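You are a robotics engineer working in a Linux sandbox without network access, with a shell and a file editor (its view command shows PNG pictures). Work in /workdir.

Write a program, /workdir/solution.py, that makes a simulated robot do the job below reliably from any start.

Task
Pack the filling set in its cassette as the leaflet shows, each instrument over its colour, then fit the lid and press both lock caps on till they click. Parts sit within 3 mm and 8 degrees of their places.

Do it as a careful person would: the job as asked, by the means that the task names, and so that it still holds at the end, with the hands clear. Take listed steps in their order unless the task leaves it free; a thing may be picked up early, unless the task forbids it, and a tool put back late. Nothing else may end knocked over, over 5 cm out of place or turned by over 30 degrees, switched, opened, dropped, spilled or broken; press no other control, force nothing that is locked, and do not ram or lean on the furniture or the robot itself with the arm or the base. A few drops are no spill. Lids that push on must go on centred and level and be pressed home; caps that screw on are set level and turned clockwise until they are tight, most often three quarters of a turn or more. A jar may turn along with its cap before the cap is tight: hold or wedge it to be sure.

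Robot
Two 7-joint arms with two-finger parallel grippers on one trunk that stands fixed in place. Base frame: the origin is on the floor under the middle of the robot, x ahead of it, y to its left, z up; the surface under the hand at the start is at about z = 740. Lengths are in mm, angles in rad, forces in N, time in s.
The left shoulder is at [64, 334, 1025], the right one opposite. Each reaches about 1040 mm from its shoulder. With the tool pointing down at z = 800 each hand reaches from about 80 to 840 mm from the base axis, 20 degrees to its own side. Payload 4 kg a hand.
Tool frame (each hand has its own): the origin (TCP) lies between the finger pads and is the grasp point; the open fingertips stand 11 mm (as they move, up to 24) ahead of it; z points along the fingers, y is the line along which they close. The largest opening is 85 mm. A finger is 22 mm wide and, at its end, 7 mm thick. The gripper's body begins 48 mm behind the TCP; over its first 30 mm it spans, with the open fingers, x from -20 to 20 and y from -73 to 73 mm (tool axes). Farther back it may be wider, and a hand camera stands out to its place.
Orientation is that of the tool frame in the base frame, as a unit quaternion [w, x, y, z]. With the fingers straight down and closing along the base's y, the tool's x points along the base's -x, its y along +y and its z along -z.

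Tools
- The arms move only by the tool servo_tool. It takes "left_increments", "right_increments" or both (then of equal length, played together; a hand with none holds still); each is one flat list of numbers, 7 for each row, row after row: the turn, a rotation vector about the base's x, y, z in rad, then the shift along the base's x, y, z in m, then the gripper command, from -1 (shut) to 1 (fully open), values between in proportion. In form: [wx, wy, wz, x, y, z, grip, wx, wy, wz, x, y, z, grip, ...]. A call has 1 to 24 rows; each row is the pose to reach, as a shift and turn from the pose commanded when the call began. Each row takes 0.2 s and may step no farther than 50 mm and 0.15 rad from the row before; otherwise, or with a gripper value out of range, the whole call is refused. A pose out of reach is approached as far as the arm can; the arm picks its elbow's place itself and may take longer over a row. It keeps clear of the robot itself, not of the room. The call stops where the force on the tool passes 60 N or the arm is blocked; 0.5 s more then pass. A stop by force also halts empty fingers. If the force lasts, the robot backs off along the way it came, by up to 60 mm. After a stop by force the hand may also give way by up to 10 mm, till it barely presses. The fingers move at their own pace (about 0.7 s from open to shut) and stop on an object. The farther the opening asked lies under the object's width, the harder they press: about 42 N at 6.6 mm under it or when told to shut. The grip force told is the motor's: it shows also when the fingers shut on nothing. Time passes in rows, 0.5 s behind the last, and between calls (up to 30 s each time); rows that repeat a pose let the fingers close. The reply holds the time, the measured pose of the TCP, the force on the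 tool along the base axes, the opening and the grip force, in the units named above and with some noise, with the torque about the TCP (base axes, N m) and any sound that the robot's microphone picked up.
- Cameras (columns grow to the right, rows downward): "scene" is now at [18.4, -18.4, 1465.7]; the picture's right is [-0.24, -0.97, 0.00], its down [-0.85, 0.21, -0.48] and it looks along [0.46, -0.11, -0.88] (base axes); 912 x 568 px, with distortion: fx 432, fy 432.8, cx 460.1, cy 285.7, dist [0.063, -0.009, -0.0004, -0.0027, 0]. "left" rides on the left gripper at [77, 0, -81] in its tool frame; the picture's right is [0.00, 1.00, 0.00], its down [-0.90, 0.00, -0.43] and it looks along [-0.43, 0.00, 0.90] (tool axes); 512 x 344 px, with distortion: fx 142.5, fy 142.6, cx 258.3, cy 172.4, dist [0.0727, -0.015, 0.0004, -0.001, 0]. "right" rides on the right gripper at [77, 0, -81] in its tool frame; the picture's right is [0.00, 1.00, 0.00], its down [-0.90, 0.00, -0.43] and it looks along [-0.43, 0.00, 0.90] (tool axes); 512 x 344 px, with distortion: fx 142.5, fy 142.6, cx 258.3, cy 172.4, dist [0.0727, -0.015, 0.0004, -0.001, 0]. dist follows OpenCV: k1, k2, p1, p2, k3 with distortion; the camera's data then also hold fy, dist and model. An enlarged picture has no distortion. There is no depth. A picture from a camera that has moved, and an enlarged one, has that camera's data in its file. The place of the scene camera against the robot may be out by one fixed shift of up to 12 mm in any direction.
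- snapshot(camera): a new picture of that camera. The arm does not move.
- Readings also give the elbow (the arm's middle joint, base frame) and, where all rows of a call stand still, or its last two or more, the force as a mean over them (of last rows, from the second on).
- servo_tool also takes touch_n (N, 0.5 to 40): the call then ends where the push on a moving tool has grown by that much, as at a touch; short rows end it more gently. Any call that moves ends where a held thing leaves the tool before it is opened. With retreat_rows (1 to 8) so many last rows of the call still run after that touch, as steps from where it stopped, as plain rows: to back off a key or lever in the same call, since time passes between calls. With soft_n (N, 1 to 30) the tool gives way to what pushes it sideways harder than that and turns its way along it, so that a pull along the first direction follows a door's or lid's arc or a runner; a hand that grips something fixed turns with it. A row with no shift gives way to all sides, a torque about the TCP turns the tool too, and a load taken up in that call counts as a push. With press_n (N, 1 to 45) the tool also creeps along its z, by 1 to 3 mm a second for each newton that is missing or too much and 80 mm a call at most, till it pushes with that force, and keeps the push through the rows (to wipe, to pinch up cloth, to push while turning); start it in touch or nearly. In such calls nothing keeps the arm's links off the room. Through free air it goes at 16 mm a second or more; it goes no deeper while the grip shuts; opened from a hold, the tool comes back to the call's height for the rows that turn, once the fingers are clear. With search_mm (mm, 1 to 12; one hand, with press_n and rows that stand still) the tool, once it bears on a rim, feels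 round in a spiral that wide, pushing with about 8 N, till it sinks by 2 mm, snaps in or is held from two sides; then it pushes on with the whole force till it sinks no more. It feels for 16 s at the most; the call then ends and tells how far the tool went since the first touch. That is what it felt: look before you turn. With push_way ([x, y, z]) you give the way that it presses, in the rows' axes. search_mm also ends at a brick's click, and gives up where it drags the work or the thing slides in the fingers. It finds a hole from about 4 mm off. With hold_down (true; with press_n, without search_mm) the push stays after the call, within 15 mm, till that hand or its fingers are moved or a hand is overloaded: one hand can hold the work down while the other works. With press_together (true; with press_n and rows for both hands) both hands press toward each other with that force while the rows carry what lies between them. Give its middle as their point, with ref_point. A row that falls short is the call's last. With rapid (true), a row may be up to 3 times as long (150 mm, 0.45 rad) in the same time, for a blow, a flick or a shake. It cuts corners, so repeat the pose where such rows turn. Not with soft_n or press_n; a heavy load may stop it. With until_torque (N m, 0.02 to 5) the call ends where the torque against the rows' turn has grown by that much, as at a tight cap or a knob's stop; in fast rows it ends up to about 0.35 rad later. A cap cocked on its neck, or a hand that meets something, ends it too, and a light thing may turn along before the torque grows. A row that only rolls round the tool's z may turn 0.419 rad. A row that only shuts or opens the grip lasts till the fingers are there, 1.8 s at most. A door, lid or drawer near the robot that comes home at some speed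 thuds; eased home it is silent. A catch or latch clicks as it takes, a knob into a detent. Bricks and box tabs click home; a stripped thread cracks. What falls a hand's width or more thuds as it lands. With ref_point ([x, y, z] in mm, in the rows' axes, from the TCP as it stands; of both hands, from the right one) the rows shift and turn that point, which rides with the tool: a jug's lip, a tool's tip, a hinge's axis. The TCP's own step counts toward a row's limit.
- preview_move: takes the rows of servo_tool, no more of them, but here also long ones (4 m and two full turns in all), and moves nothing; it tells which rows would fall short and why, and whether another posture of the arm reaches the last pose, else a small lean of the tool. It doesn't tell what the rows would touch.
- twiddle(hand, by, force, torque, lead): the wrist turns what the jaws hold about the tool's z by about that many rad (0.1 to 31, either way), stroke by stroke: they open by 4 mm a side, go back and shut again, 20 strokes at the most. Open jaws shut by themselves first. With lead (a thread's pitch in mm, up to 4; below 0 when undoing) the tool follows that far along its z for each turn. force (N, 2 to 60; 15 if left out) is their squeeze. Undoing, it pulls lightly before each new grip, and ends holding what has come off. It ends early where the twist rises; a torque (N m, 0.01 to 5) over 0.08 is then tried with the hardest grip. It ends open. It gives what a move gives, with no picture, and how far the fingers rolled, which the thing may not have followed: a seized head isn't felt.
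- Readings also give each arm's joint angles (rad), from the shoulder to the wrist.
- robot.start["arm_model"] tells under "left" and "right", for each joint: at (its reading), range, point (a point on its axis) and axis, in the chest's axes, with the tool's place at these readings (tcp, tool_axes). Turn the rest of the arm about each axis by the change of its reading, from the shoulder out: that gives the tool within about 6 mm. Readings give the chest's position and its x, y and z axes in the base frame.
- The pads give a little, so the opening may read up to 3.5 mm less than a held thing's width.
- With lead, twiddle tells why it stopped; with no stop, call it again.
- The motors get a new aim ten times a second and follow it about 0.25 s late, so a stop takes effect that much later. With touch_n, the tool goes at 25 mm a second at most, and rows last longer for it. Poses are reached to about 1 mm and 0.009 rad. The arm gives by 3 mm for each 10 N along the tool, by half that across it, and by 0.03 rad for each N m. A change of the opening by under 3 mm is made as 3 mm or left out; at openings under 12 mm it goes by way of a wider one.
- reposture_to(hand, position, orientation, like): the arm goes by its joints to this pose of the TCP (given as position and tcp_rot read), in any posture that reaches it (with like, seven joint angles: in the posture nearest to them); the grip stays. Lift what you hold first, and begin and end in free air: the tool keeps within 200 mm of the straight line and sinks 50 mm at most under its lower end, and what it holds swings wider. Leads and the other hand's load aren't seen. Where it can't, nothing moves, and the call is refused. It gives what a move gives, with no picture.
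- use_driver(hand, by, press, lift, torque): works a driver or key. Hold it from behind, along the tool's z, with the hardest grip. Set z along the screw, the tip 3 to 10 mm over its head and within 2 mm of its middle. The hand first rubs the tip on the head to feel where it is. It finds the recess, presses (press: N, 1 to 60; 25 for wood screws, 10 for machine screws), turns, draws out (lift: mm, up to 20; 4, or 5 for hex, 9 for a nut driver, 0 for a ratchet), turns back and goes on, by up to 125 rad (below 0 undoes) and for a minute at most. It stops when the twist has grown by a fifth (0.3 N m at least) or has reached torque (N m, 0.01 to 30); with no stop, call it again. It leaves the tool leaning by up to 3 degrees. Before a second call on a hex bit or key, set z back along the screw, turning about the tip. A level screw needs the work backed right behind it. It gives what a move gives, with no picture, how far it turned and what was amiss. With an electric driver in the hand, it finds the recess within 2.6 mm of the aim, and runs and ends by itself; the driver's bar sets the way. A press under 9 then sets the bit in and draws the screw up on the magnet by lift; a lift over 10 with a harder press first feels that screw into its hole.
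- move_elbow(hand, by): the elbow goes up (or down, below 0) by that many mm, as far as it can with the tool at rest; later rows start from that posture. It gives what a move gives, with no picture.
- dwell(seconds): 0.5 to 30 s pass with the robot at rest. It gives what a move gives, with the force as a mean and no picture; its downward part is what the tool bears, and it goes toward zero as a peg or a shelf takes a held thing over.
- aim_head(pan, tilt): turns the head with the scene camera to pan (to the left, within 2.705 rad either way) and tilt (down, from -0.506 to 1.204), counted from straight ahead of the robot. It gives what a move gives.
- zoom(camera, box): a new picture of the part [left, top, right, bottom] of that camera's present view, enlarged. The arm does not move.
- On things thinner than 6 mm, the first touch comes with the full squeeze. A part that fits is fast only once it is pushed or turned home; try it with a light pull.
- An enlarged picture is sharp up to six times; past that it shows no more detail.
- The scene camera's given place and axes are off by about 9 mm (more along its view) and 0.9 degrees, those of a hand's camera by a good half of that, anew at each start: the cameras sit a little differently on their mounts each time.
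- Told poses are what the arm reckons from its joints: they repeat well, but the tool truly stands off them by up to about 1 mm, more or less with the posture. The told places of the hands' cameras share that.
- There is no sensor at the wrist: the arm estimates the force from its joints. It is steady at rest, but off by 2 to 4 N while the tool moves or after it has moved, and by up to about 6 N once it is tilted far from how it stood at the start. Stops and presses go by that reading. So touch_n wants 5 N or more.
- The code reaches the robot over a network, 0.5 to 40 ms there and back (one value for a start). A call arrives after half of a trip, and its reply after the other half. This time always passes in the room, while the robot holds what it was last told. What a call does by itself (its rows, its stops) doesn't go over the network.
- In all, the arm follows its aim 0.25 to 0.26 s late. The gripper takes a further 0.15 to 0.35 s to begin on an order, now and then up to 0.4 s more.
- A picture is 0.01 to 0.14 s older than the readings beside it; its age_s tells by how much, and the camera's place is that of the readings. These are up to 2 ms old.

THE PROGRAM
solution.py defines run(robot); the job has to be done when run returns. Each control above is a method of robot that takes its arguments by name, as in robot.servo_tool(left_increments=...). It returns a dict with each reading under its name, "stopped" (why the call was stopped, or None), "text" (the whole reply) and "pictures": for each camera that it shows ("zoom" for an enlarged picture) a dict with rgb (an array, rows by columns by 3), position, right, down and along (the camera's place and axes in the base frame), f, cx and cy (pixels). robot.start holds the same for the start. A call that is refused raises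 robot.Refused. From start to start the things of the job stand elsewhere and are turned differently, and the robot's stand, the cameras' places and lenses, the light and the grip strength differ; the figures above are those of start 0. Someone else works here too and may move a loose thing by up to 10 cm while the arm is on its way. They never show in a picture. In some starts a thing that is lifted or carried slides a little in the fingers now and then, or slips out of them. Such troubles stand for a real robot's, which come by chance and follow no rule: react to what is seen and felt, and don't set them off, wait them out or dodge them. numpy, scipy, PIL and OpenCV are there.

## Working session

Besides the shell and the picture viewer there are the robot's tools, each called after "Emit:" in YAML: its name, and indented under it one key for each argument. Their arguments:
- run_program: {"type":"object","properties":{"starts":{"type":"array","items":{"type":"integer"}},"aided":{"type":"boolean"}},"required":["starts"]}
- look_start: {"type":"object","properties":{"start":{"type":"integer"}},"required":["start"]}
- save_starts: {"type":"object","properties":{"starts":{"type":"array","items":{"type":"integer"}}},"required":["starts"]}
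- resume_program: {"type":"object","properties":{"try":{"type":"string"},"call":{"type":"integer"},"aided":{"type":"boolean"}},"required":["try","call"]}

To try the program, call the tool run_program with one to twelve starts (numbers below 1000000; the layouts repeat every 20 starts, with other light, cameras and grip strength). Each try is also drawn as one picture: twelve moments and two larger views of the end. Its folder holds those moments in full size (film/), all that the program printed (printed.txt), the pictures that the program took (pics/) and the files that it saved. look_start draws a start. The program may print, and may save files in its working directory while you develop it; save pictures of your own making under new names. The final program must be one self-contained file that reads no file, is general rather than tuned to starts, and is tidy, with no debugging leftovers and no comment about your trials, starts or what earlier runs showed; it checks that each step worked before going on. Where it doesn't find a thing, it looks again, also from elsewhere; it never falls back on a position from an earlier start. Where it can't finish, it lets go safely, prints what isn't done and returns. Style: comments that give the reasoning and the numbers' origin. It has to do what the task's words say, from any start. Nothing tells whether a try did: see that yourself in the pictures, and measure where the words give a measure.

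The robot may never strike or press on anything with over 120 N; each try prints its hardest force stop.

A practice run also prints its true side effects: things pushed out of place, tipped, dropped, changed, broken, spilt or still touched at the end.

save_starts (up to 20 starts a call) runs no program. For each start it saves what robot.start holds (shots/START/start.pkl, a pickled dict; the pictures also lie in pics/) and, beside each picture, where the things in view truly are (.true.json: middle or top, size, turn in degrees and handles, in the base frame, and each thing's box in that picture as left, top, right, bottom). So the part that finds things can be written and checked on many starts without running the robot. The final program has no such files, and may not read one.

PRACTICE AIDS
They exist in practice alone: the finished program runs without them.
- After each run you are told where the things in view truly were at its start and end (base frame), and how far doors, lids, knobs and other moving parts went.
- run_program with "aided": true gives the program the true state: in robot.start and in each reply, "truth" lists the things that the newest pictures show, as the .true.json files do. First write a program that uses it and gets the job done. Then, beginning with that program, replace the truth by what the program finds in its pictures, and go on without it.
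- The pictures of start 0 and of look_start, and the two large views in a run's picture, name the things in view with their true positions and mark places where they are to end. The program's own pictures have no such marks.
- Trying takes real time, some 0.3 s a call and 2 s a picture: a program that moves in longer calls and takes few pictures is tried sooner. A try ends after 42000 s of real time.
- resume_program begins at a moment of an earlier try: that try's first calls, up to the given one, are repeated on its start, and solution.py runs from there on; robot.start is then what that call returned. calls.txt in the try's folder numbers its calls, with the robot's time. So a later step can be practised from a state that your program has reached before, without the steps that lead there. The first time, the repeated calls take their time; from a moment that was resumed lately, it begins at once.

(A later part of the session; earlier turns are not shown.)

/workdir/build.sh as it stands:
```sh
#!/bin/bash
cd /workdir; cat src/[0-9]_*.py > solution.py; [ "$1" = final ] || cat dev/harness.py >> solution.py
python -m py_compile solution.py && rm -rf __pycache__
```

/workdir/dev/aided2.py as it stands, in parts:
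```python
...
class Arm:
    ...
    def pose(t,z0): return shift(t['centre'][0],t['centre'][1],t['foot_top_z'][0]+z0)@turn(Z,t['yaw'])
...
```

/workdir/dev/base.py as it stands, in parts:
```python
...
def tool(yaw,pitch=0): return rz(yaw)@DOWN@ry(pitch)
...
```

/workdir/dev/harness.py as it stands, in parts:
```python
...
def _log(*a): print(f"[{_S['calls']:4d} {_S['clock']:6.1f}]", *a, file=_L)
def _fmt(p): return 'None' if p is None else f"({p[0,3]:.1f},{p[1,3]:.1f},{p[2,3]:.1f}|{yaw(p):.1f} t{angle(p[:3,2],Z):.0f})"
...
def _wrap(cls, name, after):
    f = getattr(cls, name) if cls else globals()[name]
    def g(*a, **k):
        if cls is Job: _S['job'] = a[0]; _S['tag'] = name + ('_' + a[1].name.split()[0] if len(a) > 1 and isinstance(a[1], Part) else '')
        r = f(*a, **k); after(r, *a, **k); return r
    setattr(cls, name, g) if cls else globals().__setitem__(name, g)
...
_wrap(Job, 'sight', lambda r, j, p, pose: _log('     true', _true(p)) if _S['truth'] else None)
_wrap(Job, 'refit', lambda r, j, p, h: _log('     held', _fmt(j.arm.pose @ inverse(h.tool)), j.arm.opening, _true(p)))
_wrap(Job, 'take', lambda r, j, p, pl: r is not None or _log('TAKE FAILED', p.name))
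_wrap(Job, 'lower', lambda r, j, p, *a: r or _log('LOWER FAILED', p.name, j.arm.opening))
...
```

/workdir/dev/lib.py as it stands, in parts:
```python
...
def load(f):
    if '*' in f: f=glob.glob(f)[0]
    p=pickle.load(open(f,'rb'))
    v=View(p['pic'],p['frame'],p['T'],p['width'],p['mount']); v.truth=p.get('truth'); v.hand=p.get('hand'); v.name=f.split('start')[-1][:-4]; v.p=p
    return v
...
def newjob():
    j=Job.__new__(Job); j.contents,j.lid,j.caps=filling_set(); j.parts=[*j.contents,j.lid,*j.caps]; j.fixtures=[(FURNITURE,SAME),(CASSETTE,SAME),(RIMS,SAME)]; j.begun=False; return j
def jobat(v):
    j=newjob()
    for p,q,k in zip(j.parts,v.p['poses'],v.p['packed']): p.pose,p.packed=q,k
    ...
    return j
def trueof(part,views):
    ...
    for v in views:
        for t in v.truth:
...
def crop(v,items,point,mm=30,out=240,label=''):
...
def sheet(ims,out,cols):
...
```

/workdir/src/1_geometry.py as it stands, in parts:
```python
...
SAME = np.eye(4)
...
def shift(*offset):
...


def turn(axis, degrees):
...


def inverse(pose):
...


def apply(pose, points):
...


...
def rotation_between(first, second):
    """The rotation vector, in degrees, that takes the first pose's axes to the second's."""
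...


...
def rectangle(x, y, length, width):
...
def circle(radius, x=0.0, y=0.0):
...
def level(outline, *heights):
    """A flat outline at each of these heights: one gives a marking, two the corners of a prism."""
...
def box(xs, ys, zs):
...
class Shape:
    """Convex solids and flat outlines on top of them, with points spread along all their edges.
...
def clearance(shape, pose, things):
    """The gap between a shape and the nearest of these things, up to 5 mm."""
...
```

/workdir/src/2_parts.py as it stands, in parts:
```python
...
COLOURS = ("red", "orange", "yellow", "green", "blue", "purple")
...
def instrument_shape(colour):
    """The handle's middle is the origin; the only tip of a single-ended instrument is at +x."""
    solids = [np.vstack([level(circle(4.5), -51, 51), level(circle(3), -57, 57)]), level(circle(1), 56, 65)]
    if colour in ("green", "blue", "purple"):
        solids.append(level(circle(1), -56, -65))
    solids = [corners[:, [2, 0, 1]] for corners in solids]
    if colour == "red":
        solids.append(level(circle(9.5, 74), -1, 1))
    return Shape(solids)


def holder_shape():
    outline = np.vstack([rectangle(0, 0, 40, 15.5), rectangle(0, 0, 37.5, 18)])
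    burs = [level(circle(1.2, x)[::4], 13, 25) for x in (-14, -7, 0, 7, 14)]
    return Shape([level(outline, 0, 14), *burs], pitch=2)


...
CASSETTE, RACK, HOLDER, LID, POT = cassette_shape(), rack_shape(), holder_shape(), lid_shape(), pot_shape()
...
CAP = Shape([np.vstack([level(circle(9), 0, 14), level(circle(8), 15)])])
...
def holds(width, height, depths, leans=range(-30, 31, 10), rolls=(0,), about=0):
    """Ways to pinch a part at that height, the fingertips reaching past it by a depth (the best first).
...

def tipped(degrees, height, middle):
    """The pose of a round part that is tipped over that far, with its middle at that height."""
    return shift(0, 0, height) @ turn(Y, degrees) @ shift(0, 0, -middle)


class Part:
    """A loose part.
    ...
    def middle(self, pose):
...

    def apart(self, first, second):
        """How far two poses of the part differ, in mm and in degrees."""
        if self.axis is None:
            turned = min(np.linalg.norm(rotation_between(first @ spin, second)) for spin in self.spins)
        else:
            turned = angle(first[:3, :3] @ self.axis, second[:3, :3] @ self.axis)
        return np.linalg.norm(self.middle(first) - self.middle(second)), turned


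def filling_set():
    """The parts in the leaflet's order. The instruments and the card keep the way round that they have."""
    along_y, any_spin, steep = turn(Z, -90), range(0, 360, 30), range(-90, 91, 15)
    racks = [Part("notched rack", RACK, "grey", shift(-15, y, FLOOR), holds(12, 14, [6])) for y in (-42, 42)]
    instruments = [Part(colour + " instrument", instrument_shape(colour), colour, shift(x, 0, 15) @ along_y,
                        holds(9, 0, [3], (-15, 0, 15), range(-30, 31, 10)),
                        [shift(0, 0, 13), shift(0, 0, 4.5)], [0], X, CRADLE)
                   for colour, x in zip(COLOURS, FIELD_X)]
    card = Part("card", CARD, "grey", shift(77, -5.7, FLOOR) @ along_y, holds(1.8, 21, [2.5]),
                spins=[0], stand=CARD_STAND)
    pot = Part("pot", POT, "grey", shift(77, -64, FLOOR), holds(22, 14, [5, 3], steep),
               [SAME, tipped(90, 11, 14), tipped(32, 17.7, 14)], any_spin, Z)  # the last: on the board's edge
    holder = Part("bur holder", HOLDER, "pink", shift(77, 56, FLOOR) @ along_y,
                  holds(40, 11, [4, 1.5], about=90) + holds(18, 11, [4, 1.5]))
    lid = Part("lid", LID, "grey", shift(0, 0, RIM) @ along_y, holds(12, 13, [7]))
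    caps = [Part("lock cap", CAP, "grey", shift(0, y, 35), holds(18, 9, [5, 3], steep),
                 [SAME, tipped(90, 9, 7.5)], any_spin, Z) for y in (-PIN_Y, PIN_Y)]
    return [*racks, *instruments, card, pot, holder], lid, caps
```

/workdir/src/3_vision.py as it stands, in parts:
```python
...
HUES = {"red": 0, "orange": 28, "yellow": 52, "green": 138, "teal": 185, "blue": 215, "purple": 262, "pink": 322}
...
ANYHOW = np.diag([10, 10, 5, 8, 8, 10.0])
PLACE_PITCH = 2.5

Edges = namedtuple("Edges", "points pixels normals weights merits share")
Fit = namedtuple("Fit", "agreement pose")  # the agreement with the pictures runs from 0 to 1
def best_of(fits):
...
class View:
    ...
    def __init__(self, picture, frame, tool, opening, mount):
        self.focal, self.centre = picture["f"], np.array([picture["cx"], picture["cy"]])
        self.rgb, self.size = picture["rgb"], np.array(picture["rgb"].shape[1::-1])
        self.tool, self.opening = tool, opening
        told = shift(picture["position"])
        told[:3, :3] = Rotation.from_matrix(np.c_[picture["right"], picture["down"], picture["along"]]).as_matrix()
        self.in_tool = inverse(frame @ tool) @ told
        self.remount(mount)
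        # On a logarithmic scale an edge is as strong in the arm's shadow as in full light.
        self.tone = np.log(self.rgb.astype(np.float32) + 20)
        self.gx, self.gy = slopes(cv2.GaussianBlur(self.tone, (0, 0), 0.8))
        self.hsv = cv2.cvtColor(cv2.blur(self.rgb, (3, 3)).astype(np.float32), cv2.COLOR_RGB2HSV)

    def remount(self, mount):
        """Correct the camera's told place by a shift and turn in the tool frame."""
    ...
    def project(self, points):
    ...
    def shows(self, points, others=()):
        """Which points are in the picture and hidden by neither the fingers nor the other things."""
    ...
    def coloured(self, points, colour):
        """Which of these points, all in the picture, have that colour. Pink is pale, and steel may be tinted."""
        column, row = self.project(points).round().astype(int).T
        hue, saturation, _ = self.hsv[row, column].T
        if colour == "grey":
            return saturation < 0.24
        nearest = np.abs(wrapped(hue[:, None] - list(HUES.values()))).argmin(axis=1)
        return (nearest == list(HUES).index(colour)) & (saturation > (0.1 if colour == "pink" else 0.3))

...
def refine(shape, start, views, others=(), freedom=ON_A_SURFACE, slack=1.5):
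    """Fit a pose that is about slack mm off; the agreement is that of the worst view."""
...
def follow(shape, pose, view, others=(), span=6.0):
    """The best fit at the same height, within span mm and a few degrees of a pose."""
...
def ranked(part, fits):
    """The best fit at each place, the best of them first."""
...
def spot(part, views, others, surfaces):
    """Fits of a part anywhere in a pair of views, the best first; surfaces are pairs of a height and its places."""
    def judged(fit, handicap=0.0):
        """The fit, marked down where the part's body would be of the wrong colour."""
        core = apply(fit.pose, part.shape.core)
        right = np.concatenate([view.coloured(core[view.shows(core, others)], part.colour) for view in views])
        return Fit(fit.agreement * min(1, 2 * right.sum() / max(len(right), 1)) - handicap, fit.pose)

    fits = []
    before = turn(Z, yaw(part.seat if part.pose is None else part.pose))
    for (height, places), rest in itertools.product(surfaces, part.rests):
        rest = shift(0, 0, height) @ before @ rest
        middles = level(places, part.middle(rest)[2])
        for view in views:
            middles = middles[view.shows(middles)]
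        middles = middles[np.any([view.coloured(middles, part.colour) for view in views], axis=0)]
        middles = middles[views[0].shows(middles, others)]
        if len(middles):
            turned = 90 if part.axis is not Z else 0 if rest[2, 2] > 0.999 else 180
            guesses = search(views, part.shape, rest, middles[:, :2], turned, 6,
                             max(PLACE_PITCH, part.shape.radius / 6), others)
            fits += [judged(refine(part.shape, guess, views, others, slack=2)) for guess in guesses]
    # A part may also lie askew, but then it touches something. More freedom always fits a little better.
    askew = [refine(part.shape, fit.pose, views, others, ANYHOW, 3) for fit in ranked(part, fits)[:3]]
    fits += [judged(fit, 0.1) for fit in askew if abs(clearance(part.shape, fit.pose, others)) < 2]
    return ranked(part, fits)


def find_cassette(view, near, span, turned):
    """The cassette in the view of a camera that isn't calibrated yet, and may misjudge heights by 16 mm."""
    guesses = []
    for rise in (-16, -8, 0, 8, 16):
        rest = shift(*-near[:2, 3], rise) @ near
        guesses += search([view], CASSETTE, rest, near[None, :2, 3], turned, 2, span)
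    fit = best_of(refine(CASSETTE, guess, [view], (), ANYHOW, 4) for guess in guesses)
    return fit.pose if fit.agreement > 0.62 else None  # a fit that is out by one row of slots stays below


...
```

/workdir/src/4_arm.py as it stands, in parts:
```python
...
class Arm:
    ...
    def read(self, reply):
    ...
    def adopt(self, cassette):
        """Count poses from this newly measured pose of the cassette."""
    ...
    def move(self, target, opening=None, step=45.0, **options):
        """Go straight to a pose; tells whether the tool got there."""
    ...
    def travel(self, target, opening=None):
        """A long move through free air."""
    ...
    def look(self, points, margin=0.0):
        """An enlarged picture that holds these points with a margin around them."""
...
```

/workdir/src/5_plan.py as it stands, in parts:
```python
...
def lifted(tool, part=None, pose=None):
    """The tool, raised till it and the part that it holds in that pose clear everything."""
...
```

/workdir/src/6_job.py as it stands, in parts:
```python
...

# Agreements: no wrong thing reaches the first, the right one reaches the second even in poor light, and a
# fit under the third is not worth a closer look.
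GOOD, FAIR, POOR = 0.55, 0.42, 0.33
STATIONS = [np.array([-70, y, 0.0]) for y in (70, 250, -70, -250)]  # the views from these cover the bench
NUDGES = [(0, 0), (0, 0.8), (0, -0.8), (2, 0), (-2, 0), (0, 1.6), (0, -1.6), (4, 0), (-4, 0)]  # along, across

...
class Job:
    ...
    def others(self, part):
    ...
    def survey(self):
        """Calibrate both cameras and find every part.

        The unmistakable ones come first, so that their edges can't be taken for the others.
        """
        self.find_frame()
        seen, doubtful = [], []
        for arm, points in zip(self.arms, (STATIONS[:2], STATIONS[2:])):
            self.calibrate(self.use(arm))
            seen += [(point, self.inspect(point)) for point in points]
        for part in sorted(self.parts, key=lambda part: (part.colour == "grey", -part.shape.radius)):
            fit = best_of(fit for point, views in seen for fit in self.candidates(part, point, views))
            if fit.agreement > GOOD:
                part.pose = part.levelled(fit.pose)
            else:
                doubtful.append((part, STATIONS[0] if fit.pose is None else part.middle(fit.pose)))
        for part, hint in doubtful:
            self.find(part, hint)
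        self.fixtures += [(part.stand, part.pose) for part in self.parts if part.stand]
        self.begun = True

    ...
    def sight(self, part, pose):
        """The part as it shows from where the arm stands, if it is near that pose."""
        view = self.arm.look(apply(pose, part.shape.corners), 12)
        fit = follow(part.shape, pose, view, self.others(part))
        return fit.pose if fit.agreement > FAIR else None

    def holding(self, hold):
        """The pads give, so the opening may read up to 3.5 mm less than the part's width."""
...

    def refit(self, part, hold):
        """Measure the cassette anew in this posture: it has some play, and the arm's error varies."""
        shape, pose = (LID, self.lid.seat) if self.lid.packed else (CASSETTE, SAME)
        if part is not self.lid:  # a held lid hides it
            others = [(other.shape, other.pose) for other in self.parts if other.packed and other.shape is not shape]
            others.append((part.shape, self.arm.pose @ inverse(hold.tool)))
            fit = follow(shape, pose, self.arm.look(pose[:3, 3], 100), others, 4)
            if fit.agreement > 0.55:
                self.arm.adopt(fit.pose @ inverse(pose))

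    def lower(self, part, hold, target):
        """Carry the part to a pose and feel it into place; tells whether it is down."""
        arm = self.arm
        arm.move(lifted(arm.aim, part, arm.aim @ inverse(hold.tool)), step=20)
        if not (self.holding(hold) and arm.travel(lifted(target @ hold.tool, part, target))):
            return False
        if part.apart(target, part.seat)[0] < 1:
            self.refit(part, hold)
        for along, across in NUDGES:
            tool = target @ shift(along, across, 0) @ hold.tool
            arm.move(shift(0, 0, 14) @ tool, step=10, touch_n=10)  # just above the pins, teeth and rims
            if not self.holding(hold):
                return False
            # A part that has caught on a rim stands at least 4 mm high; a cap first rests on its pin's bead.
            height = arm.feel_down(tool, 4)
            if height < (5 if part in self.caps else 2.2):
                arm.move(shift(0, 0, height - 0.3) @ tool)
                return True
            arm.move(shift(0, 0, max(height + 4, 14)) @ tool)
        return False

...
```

View /workdir/pics/a.png

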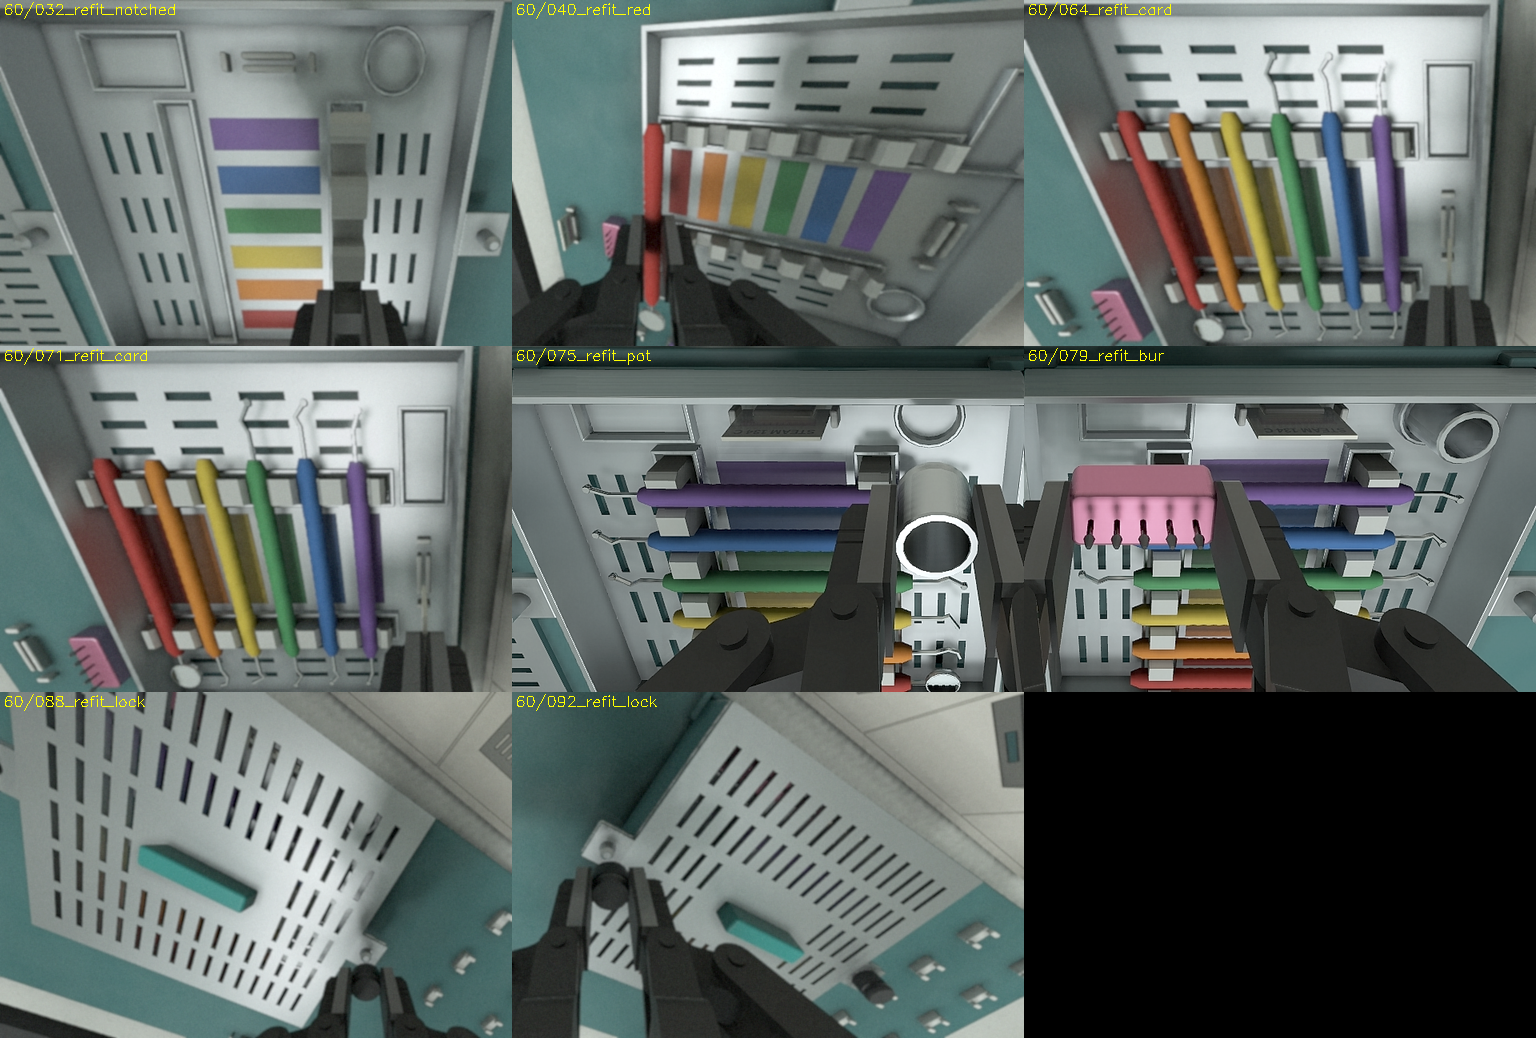

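```bash
cd /workdir && python - <<'EOF'
def sub(f,a,b):
    s=open(f).read(); assert s.count(a)>=1,(f,a); open(f,'w').write(s.replace(a,b))
P='src/2_parts.py'
sub(P,'''    outline = np.vstack([rectangle(0, 0, 40, 15.5), rectangle(0, 0, 37.5, 18)])
    burs = [level(circle(1.2, x)[::4], 13, 25) for x in (-14, -7, 0, 7, 14)]
    return Shape([level(outline, 0, 14), *burs], pitch=2)
''','''    sides, top = rectangle(0, 0, 40, 15.5), rectangle(0, 0, 38, 14.5)
    ends, top_ends = rectangle(0, 0, 37.5, 18), rectangle(0, 0, 36.5, 16)
    block = np.vstack([level(np.vstack([sides, ends]), 0, 13), level(np.vstack([top, top_ends]), 14)])
    burs = [np.vstack([level(circle(0.8, x), 13), level(circle(1.3, x), 22), [[x, 0, 25]]]) for x in range(-14, 15, 7)]
    return Shape([block, *burs], pitch=2)
''')
sub(P,'''def tipped(degrees, height, middle):
    """The pose of a round part that is tipped over that far, with its middle at that height."""
    return shift(0, 0, height) @ turn(Y, degrees) @ shift(0, 0, -middle)
''','''def tipped(degrees, height, middle):
    """A round part tipped over that far, one way and the other, with its middle at that height."""
    return [shift(0, 0, height) @ turn(Y, way * degrees) @ shift(0, 0, -middle) for way in (1, -1)]
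''')
sub(P,'[SAME, tipped(90, 11, 14), tipped(32, 17.7, 14)], any_spin, Z)  # the last: on','[SAME, *tipped(90, 11, 14), *tipped(32, 17.7, 14)], any_spin, Z)  # the last two: on')
sub(P,'[SAME, tipped(90, 9, 7.5)]','[SAME, *tipped(90, 9, 7.5)]')
sub(P,'Part("lock cap", CAP, "grey"','Part("lock cap", CAP, "black"')
sub(P,'''    def apart(self''','''    def unspun(self, pose, like):
        """The same pose of a round part, rolled about its axis till it is nearest to the other one."""
        if self.axis is None:
            return pose
        return pose @ turn(self.axis, rotation_between(pose, like) @ pose[:3, :3] @ self.axis)

    def apart(self''')
V='src/3_vision.py'
sub(V,"turned = 90 if part.axis is not Z else 0 if rest[2, 2] > 0.999 else 180","turned = 0 if part.axis is Z and rest[2, 2] > 0.999 else 90")
sub(V,'''        hue, saturation, _ = self.hsv[row, column].T
        if colour == "grey":
''','''        hue, saturation, brightness = self.hsv[row, column].T
        if colour == "black":
            return brightness < 0.3 * self.white
        if colour == "grey":
''')
sub(V,'''cv2.COLOR_RGB2HSV)
''','''cv2.COLOR_RGB2HSV)
        self.white = 255
''')
sub(V,'''        """The fit, marked down where the part's body would be of the wrong colour."""
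        core = apply(fit.pose, part.shape.core)
        right = np.concatenate([view.coloured(core[view.shows(core, others)], part.colour) for view in views])
        return Fit(fit.agreement * min(1, 2 * right.sum() / max(len(right), 1)) - handicap, fit.pose)
''','''        """The fit, marked down where the part's body would be of the wrong colour, and up for a telling one."""
        core = apply(fit.pose, part.shape.core)
        right = np.concatenate([view.coloured(core[view.shows(core, others)], part.colour) for view in views])
        agreement = fit.agreement + 0.1 * (part.colour in HUES) - handicap
        return Fit(agreement * min(1, 2 * right.sum() / max(len(right), 1)), fit.pose)
''')
sub(V,'''    # A part may also lie askew, but then it touches something. More freedom always fits a little better.
    askew = [refine(part.shape, fit.pose, views, others, ANYHOW, 3) for fit in ranked(part, fits)[:3]]
    fits += [judged(fit, 0.1) for fit in askew if abs(clearance(part.shape, fit.pose, others)) < 2]
''','''    if best_of(fits).agreement < GOOD:
        # A part may also lie askew, but then it touches something. More freedom always fits a little better.
        askew = [refine(part.shape, fit.pose, views, others, ANYHOW, 3) for fit in ranked(part, fits)[:3]]
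        fits += [judged(fit, 0.1) for fit in askew if abs(clearance(part.shape, fit.pose, others)) < 2]
''')
J='src/6_job.py'
blk='''# Agreements: no wrong thing reaches the first, the right one reaches the second even in poor light, and a
# fit under the third is not worth a closer look.
GOOD, FAIR, POOR = 0.55, 0.42, 0.33
'''
sub(J,blk,'')
sub(V,'PLACE_PITCH = 2.5\n','PLACE_PITCH = 2.5\n'+blk)
sub(J,'return fit.pose if fit.agreement > FAIR else None','return part.unspun(fit.pose, pose) if fit.agreement > FAIR else None')
sub(J,'(part.colour == "grey", -part.shape.radius)','(part.colour not in HUES, -part.shape.radius)')
sub(J,'NUDGES = [(0, 0), (0, 0.8), (0, -0.8), (2, 0), (-2, 0), (0, 1.6), (0, -1.6), (4, 0), (-4, 0)]  # along, across',
'''# Places to try round a seat, along and across the part. The card's slot leaves it only 0.7 mm either way.
NUDGES = sorted(itertools.product((0, 1.5, -1.5), (0, 0.9, -0.9, 1.8, -1.8)), key=np.linalg.norm)''')
EOF
cat > dev/t_hand.py <<'EOF'
exec(open('/workdir/dev/lib.py').read())
for d in sys.argv[1:]:
  k=0
  for f in sorted(glob.glob(d+'/*_refit*.pkl')):
    v=load(f); j=jobat(v); key=f.split('refit_')[1][:-4]
    part=[p for p in j.parts if p.name.startswith(key) and not p.packed][0]
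    T=v.tool
    # the hold that puts the part over its seat
    best=min(((np.linalg.norm((T@inverse(h.tool)-part.seat)[:2,3])+part.apart(T@inverse(h.tool),part.seat)[1]+.01*h.penalty+abs(h.width-v.opening),i) for i,h in enumerate(part.holds)))
    held=T@inverse(part.holds[best[1]].tool); o=[]
    R=np.kron(np.eye(2),T[:3,:3])
    for fr in ([5,1,5,2,8,2],[5,1,.01,2,3,2]):
        fit=refine(part.shape,held,[v],(),np.diag(fr)@R.T,3)
        d6=np.r_[part.middle(fit.pose)-part.middle(held),rotation_between(held,part.unspun(fit.pose,held))]@R
        o.append(f"{fit.agreement:.2f} "+' '.join(f'{x:5.1f}' for x in d6))
    print(f"{v.name[:17]:18}",' | '.join(o))
EOF
OMP_NUM_THREADS=1 python dev/t_hand.py runs/013_start60 runs/013_start72
cat > dev/t_a.py <<'EOF'
exec(open('/workdir/dev/lib.py').read())
for d in sorted(glob.glob('runs/01[23]_*')):
    vs=[load(f) for f in sorted(glob.glob(d+'/*_inspect.pkl'))[:8]]
    if len(vs)<8: continue
    j=newjob(); cap=j.caps[0]; o=[]
    for c,_,_ in trueof(cap,vs)[:2]:
        for v in vs[2:4]:
            core=apply(shift(c[0],c[1],0),CAP.core); core=core[v.shows(core)]
            if len(core):
                col,row=v.project(core).round().astype(int).T; o.append(f"{np.median(v.hsv[row,col,2]):.0f}/{np.median(v.hsv[...,2]):.0f}/{np.percentile(v.hsv[...,2],95):.0f}")
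    print(d[-2:],*o)
EOF
OMP_NUM_THREADS=1 python dev/t_a.py
```

```text
60/032_refit_notc  0.51  -0.6   0.9  -0.7  -0.3  -0.3  -0.4 | 0.49  -0.8   0.8  -0.0   0.1  -0.0  -0.4
60/036_refit_notc  0.51  -0.6   0.3  -0.6  -0.4  -0.2  -0.2 | 0.50  -0.7   0.6  -0.0  -0.6   0.2  -0.4
60/040_refit_red   0.77   0.0  -1.2   1.8   0.0  -1.3   0.2 | 0.74   0.5  -1.2   0.0   0.0  -0.2   0.2
60/044_refit_oran  0.89   1.3  -1.6 -12.4  -0.0  -7.7   0.6 | 0.69   3.5  -1.0  -0.0  -0.0  10.0  -0.3
60/048_refit_yell  0.81   2.3  -1.4 -10.2  -0.0  -7.9   0.6 | 0.71   2.6  -0.9  -0.0   0.0   8.6  -0.2
60/052_refit_gree  0.80   5.7  -1.8 -17.2  -0.0 -23.8   1.1 | 0.57   1.4  -1.1  -0.0  -0.0   5.4  -0.0
60/056_refit_blue  0.67   1.2  -1.5  -5.6  -0.0  -0.2   0.4 | 0.66   2.9  -1.2  -0.0  -0.0   7.0  -0.1
60/060_refit_purp  0.79   0.6  -1.6  -9.8   0.0  -3.2   0.6 | 0.59   3.3  -1.1  -0.0  -0.0  11.9  -0.4
60/064_refit_card  0.73   7.4   0.1 -32.5  -0.2 -19.9  -4.1 | 0.65  -6.8  -0.6   0.0  -1.9  -0.1   0.6
60/071_refit_card  0.35 -11.7  -0.5  -4.4  -1.2  -1.0  -0.2 | 0.38   0.1  -0.9   0.0  -0.2  -0.2   0.2
60/075_refit_pot   0.62  -0.8   0.5   0.2   0.8   2.4   0.0 | 0.61  -0.7   0.5   0.0   0.6   2.2   0.0
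60/079_refit_bur   0.55  -0.2   0.9   0.4  -0.4   1.3  -0.4 | 0.55   0.1   1.0   0.0  -0.6   1.3  -0.7
60/088_refit_lock  0.61  -5.4  -0.0   5.3  -0.6   0.0  -0.0 | 0.46  -1.0  -0.4   0.0  -0.7  -1.6   0.0
60/092_refit_lock  0.55   1.3  -0.1  -2.1   0.1 -18.4   0.0 | 0.50  -0.6  -0.1   0.1   1.4 -10.8   0.0
72/030_refit_notc  0.55  -0.6   0.9  -0.5   0.2  -1.4  -0.1 | 0.56  -0.6   0.9  -0.0   0.2  -0.8  -0.1
72/034_refit_notc  0.47   0.1   0.3  -1.0   1.4   1.1  -0.3 | 0.51  -0.5   0.3  -0.0   1.6   0.5  -0.2
72/038_refit_red   0.75   0.6  -0.5  -0.9   0.0   0.3   0.2 | 0.76   0.5  -0.5  -0.0   0.0  -0.4   0.2
72/042_refit_oran  0.73   1.8  -1.8 -15.1   0.0   0.2   0.3 | 0.75   0.3  -0.7  -0.0  -0.0   0.5   0.3
72/046_refit_yell  0.84   0.7  -1.2  -8.8  -0.0  -5.0   0.5 | 0.70   2.2  -0.7  -0.0  -0.0   8.3  -0.3
72/050_refit_gree  0.65   0.9  -1.0  -5.2  -0.0  -0.9   0.3 | 0.63   1.2  -0.7  -0.0  -0.0   4.5  -0.1
72/054_refit_blue  0.80   1.0  -1.5 -11.4   0.0  -6.8   1.0 | 0.61   1.5  -0.7  -0.0   0.0   5.9   0.0
72/058_refit_purp  0.83   1.2  -1.6 -13.3   0.0  -6.5   0.7 | 0.56   3.7  -0.7  -0.0  -0.0  12.8  -0.6
72/062_refit_card  0.73   9.7  -0.7   1.1  -0.0  -7.2  -2.3 | 0.61   0.1  -0.2   0.0  -1.7  -0.4  -0.8
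72/073_refit_card  0.69   0.5   0.4   2.6   0.1   5.6  -3.9 | 0.67   0.1  -0.3   0.0  -0.8   1.0  -1.2
72/077_refit_pot   0.78  -0.6   0.8   0.3  -0.3   1.5   0.0 | 0.78  -0.4   0.8   0.0  -0.3   1.6  -0.0
41 66/123/221 80/130/242 100/123/221 103/130/242
43 77/142/225 79/136/221 91/142/225 87/136/221
48 64/113/190 75/122/217 80/113/190 71/122/217
50 74/135/233 76/129/230 102/135/233 80/129/230
54 68/118/200 75/127/227 87/118/200 65/127/227
55 67/145/232 67/143/241 94/145/232 89/143/241
57 66/128/219 65/126/217 97/128/219 67/126/217
59 54/104/178 47/96/181 68/104/178 56/96/181
60 63/122/234 65/122/236 73/122/234 77/122/236
70 67/130/247 76/135/254 97/130/247 88/135/254
72 65/131/249 71/135/254 98/131/249 79/135/254
```

```bash
cd /workdir && python - <<'EOF'
def sub(f,a,b):
    s=open(f).read(); assert s.count(a)>=1,(f,a); open(f,'w').write(s.replace(a,b))
V='src/3_vision.py'; P='src/2_parts.py'
sub(P,'Part("lock cap", CAP, "black"','Part("lock cap", CAP, "grey"')
sub(V,'''        hue, saturation, brightness = self.hsv[row, column].T
        if colour == "black":
            return brightness < 0.3 * self.white
''','''        hue, saturation, _ = self.hsv[row, column].T
''')
sub(V,'        self.white = 255\n','')
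EOF
cat > dev/t_a.py <<'EOF'
exec(open('/workdir/dev/lib.py').read())
def shp(colour,r,l1,r2,l2):
    solids = [np.vstack([level(circle(r), -l1, l1), level(circle(r2), -l2, l2)]), level(circle(1), 56, 65)]
    if colour in ("green", "blue", "purple"): solids.append(level(circle(1), -56, -65))
    solids = [c[:, [2, 0, 1]] for c in solids]
    if colour == "red": solids.append(level(circle(9.5, 74), -1, 1))
    return Shape(solids)
data={c:[] for c in COLOURS}
for s in (60,72):
    for c in COLOURS:
        for f in sorted(glob.glob(f'runs/013_start{s}/*_sight_{c}.pkl')):
            v=load(f); j=jobat(v); p=j.parts[2+COLOURS.index(c)]
            data[c].append((v,p.pose if p.pose[1,3]<-100 else p.seat,j.others(p)))
for par in ((4.5,51,3,57),(4.7,51,3,57),(4.9,51,3,57),(5.1,51,3,57),(4.9,48,3,57),(4.9,46,3.4,57),(4.9,48,3.4,57),(4.9,48,3.4,57.6)):
    print(par,[round(np.mean([refine(shp(c,*par),q,[v],o).agreement for v,q,o in data[c]]),2).item() for c in COLOURS])
ims=[crop(data[c][1][0],[(shp(c,4.9,48,3,57),refine(shp(c,4.9,48,3,57),data[c][1][1],[data[c][1][0]],data[c][1][2]).pose)],apply(data[c][1][1],[-40,0,0]),30,400) for c in COLOURS]
sheet(ims,'pics/a.png',3)
EOF
OMP_NUM_THREADS=1 python dev/t_a.py
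```

```text
(4.5, 51, 3, 57) [0.69, 0.6, 0.61, 0.64, 0.62, 0.58]
(4.7, 51, 3, 57) [0.71, 0.74, 0.75, 0.68, 0.68, 0.67]
(4.9, 51, 3, 57) [0.66, 0.77, 0.76, 0.64, 0.65, 0.67]
(5.1, 51, 3, 57) [0.57, 0.67, 0.66, 0.54, 0.55, 0.58]
(4.9, 48, 3, 57) [0.64, 0.71, 0.71, 0.63, 0.63, 0.63]
(4.9, 46, 3.4, 57) [0.63, 0.7, 0.71, 0.62, 0.61, 0.61]
(4.9, 48, 3.4, 57) [0.64, 0.73, 0.74, 0.63, 0.63, 0.64]
(4.9, 48, 3.4, 57.6) [0.64, 0.72, 0.73, 0.61, 0.62, 0.63]
```

View /workdir/pics/a.png

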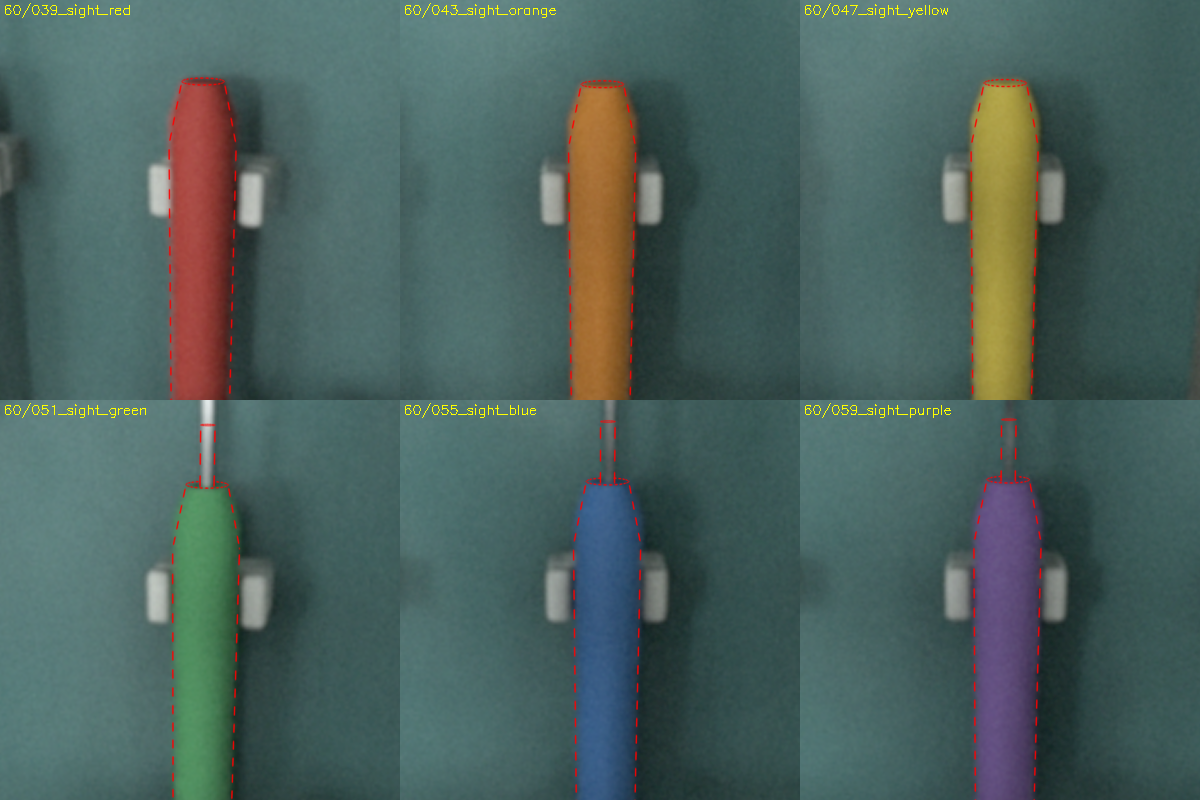

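```bash
cd /workdir && python - <<'EOF'
def sub(f,a,b):
    s=open(f).read(); assert s.count(a)>=1,(f,a); open(f,'w').write(s.replace(a,b))
V='src/3_vision.py'; P='src/2_parts.py'; J='src/6_job.py'
sub(P,'level(circle(4.5), -51, 51)','level(circle(4.8), -51, 51)')
sub(V,'''PLACE_PITCH = 2.5
''','''BETWEEN_PADS = np.diag([0.3, 1, 0.1, 2, 0.5, 2])  # in the tool's axes: the fingers don't always meet in the middle
PLACE_PITCH = 2.5
''')
sub(V,'''def find_cassette(''','''def as_held(part, hold, view):
    """The hold, corrected by how the part shows between the fingers."""
    expected, axes = view.tool @ inverse(hold.tool), np.kron(np.eye(2), view.tool[:3, :3].T)
    fit = refine(part.shape, expected, [view], (), BETWEEN_PADS @ axes)
    return hold._replace(tool=inverse(part.unspun(fit.pose, expected)) @ view.tool)


def find_cassette(''')
s=open(J).read()
a=s.index('    def refit('); b=s.index('        for along, across in NUDGES:')
s=s[:a]+'''    def refit(self, part, hold):
        """Measure the cassette and the held part in one picture; returns the hold as it truly is.

        The cassette has some play, and the arm's error varies with its posture.
        """
        shape, pose = (LID, self.lid.seat) if self.lid.packed else (CASSETTE, SAME)
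        held = self.arm.pose @ inverse(hold.tool)
        view = self.arm.look(np.vstack([box((-95, 95), (-95, 95), [pose[2, 3]]), apply(held, part.shape.corners)]), 5)
        if part is not self.lid:  # a held lid hides the cassette
            others = [(other.shape, other.pose) for other in self.parts if other.packed and other.shape is not shape]
            fit = follow(shape, pose, view, others + [(part.shape, held)], 4)
            if fit.agreement > GOOD:
                self.arm.adopt(fit.pose @ inverse(pose))
        return as_held(part, hold, view)

    def lower(self, part, hold, target):
        """Carry the part to a pose and feel it into place; tells whether it is down."""
        arm = self.arm
        arm.move(lifted(arm.aim, part, arm.aim @ inverse(hold.tool)), step=20)
        if not (self.holding(hold) and arm.travel(lifted(target @ hold.tool, part, target))):
            return False
        if part.apart(target, part.seat)[0] < 1:
            hold = self.refit(part, hold)
'''+s[b:]
open(J,'w').write(s)
H='dev/harness.py'
sub(H,"_wrap(Job, 'take'",'''def _held(r, part, hold, view):
    e = view.tool @ inverse(hold.tool); R = np.kron(np.eye(2), view.tool[:3, :3]); a = view.tool @ inverse(r.tool)
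    d = lambda q: np.round(np.r_[part.middle(q) - part.middle(e), rotation_between(e, part.unspun(q, e))] @ R, 1).tolist()
    fa = refine(part.shape, a, [view], (), BETWEEN_PADS @ R.T / 10); fb = refine(part.shape, e, [view], (), np.diag([5, 1, 5, 2, 10, 2.]) @ R.T, 3)
    _log(f'     inhand {fa.agreement:.2f}', d(a), f'slid {fb.agreement:.2f}', d(fb.pose)); _S['hold'] = hold
_wrap(None, 'as_held', _held)
_wrap(Job, 'take\'''')
sub(H,"_log('     held', _fmt(j.arm.pose @ inverse(h.tool))","_log('     held', _fmt(j.arm.pose @ inverse(h.tool)), p.middle(j.arm.pose @ inverse(h.tool)).round(1)")
EOF
./build.sh
cat > dev/summary.sh <<'EOF'
#!/bin/bash
# one line per notable event
for d in "$@"; do echo "== $d $(tail -1 $d/log.txt | cut -c1-40) feels: $(awk '/ plan /{if(n)printf "%s%d ",nm,n; nm=substr($0,index($0,"plan")+5,2); n=0} / feel /{if(nm!="")n++} END{printf "%s%d",nm,n}' $d/log.txt)"
grep -E "FAIL|FIND|pressed False|   ! " $d/log.txt | grep -v "heard: snap" | cut -c1-${W:-150} | head -${N:-8}; done
EOF
chmod +x dev/summary.sh
```

```text
(no output)
```

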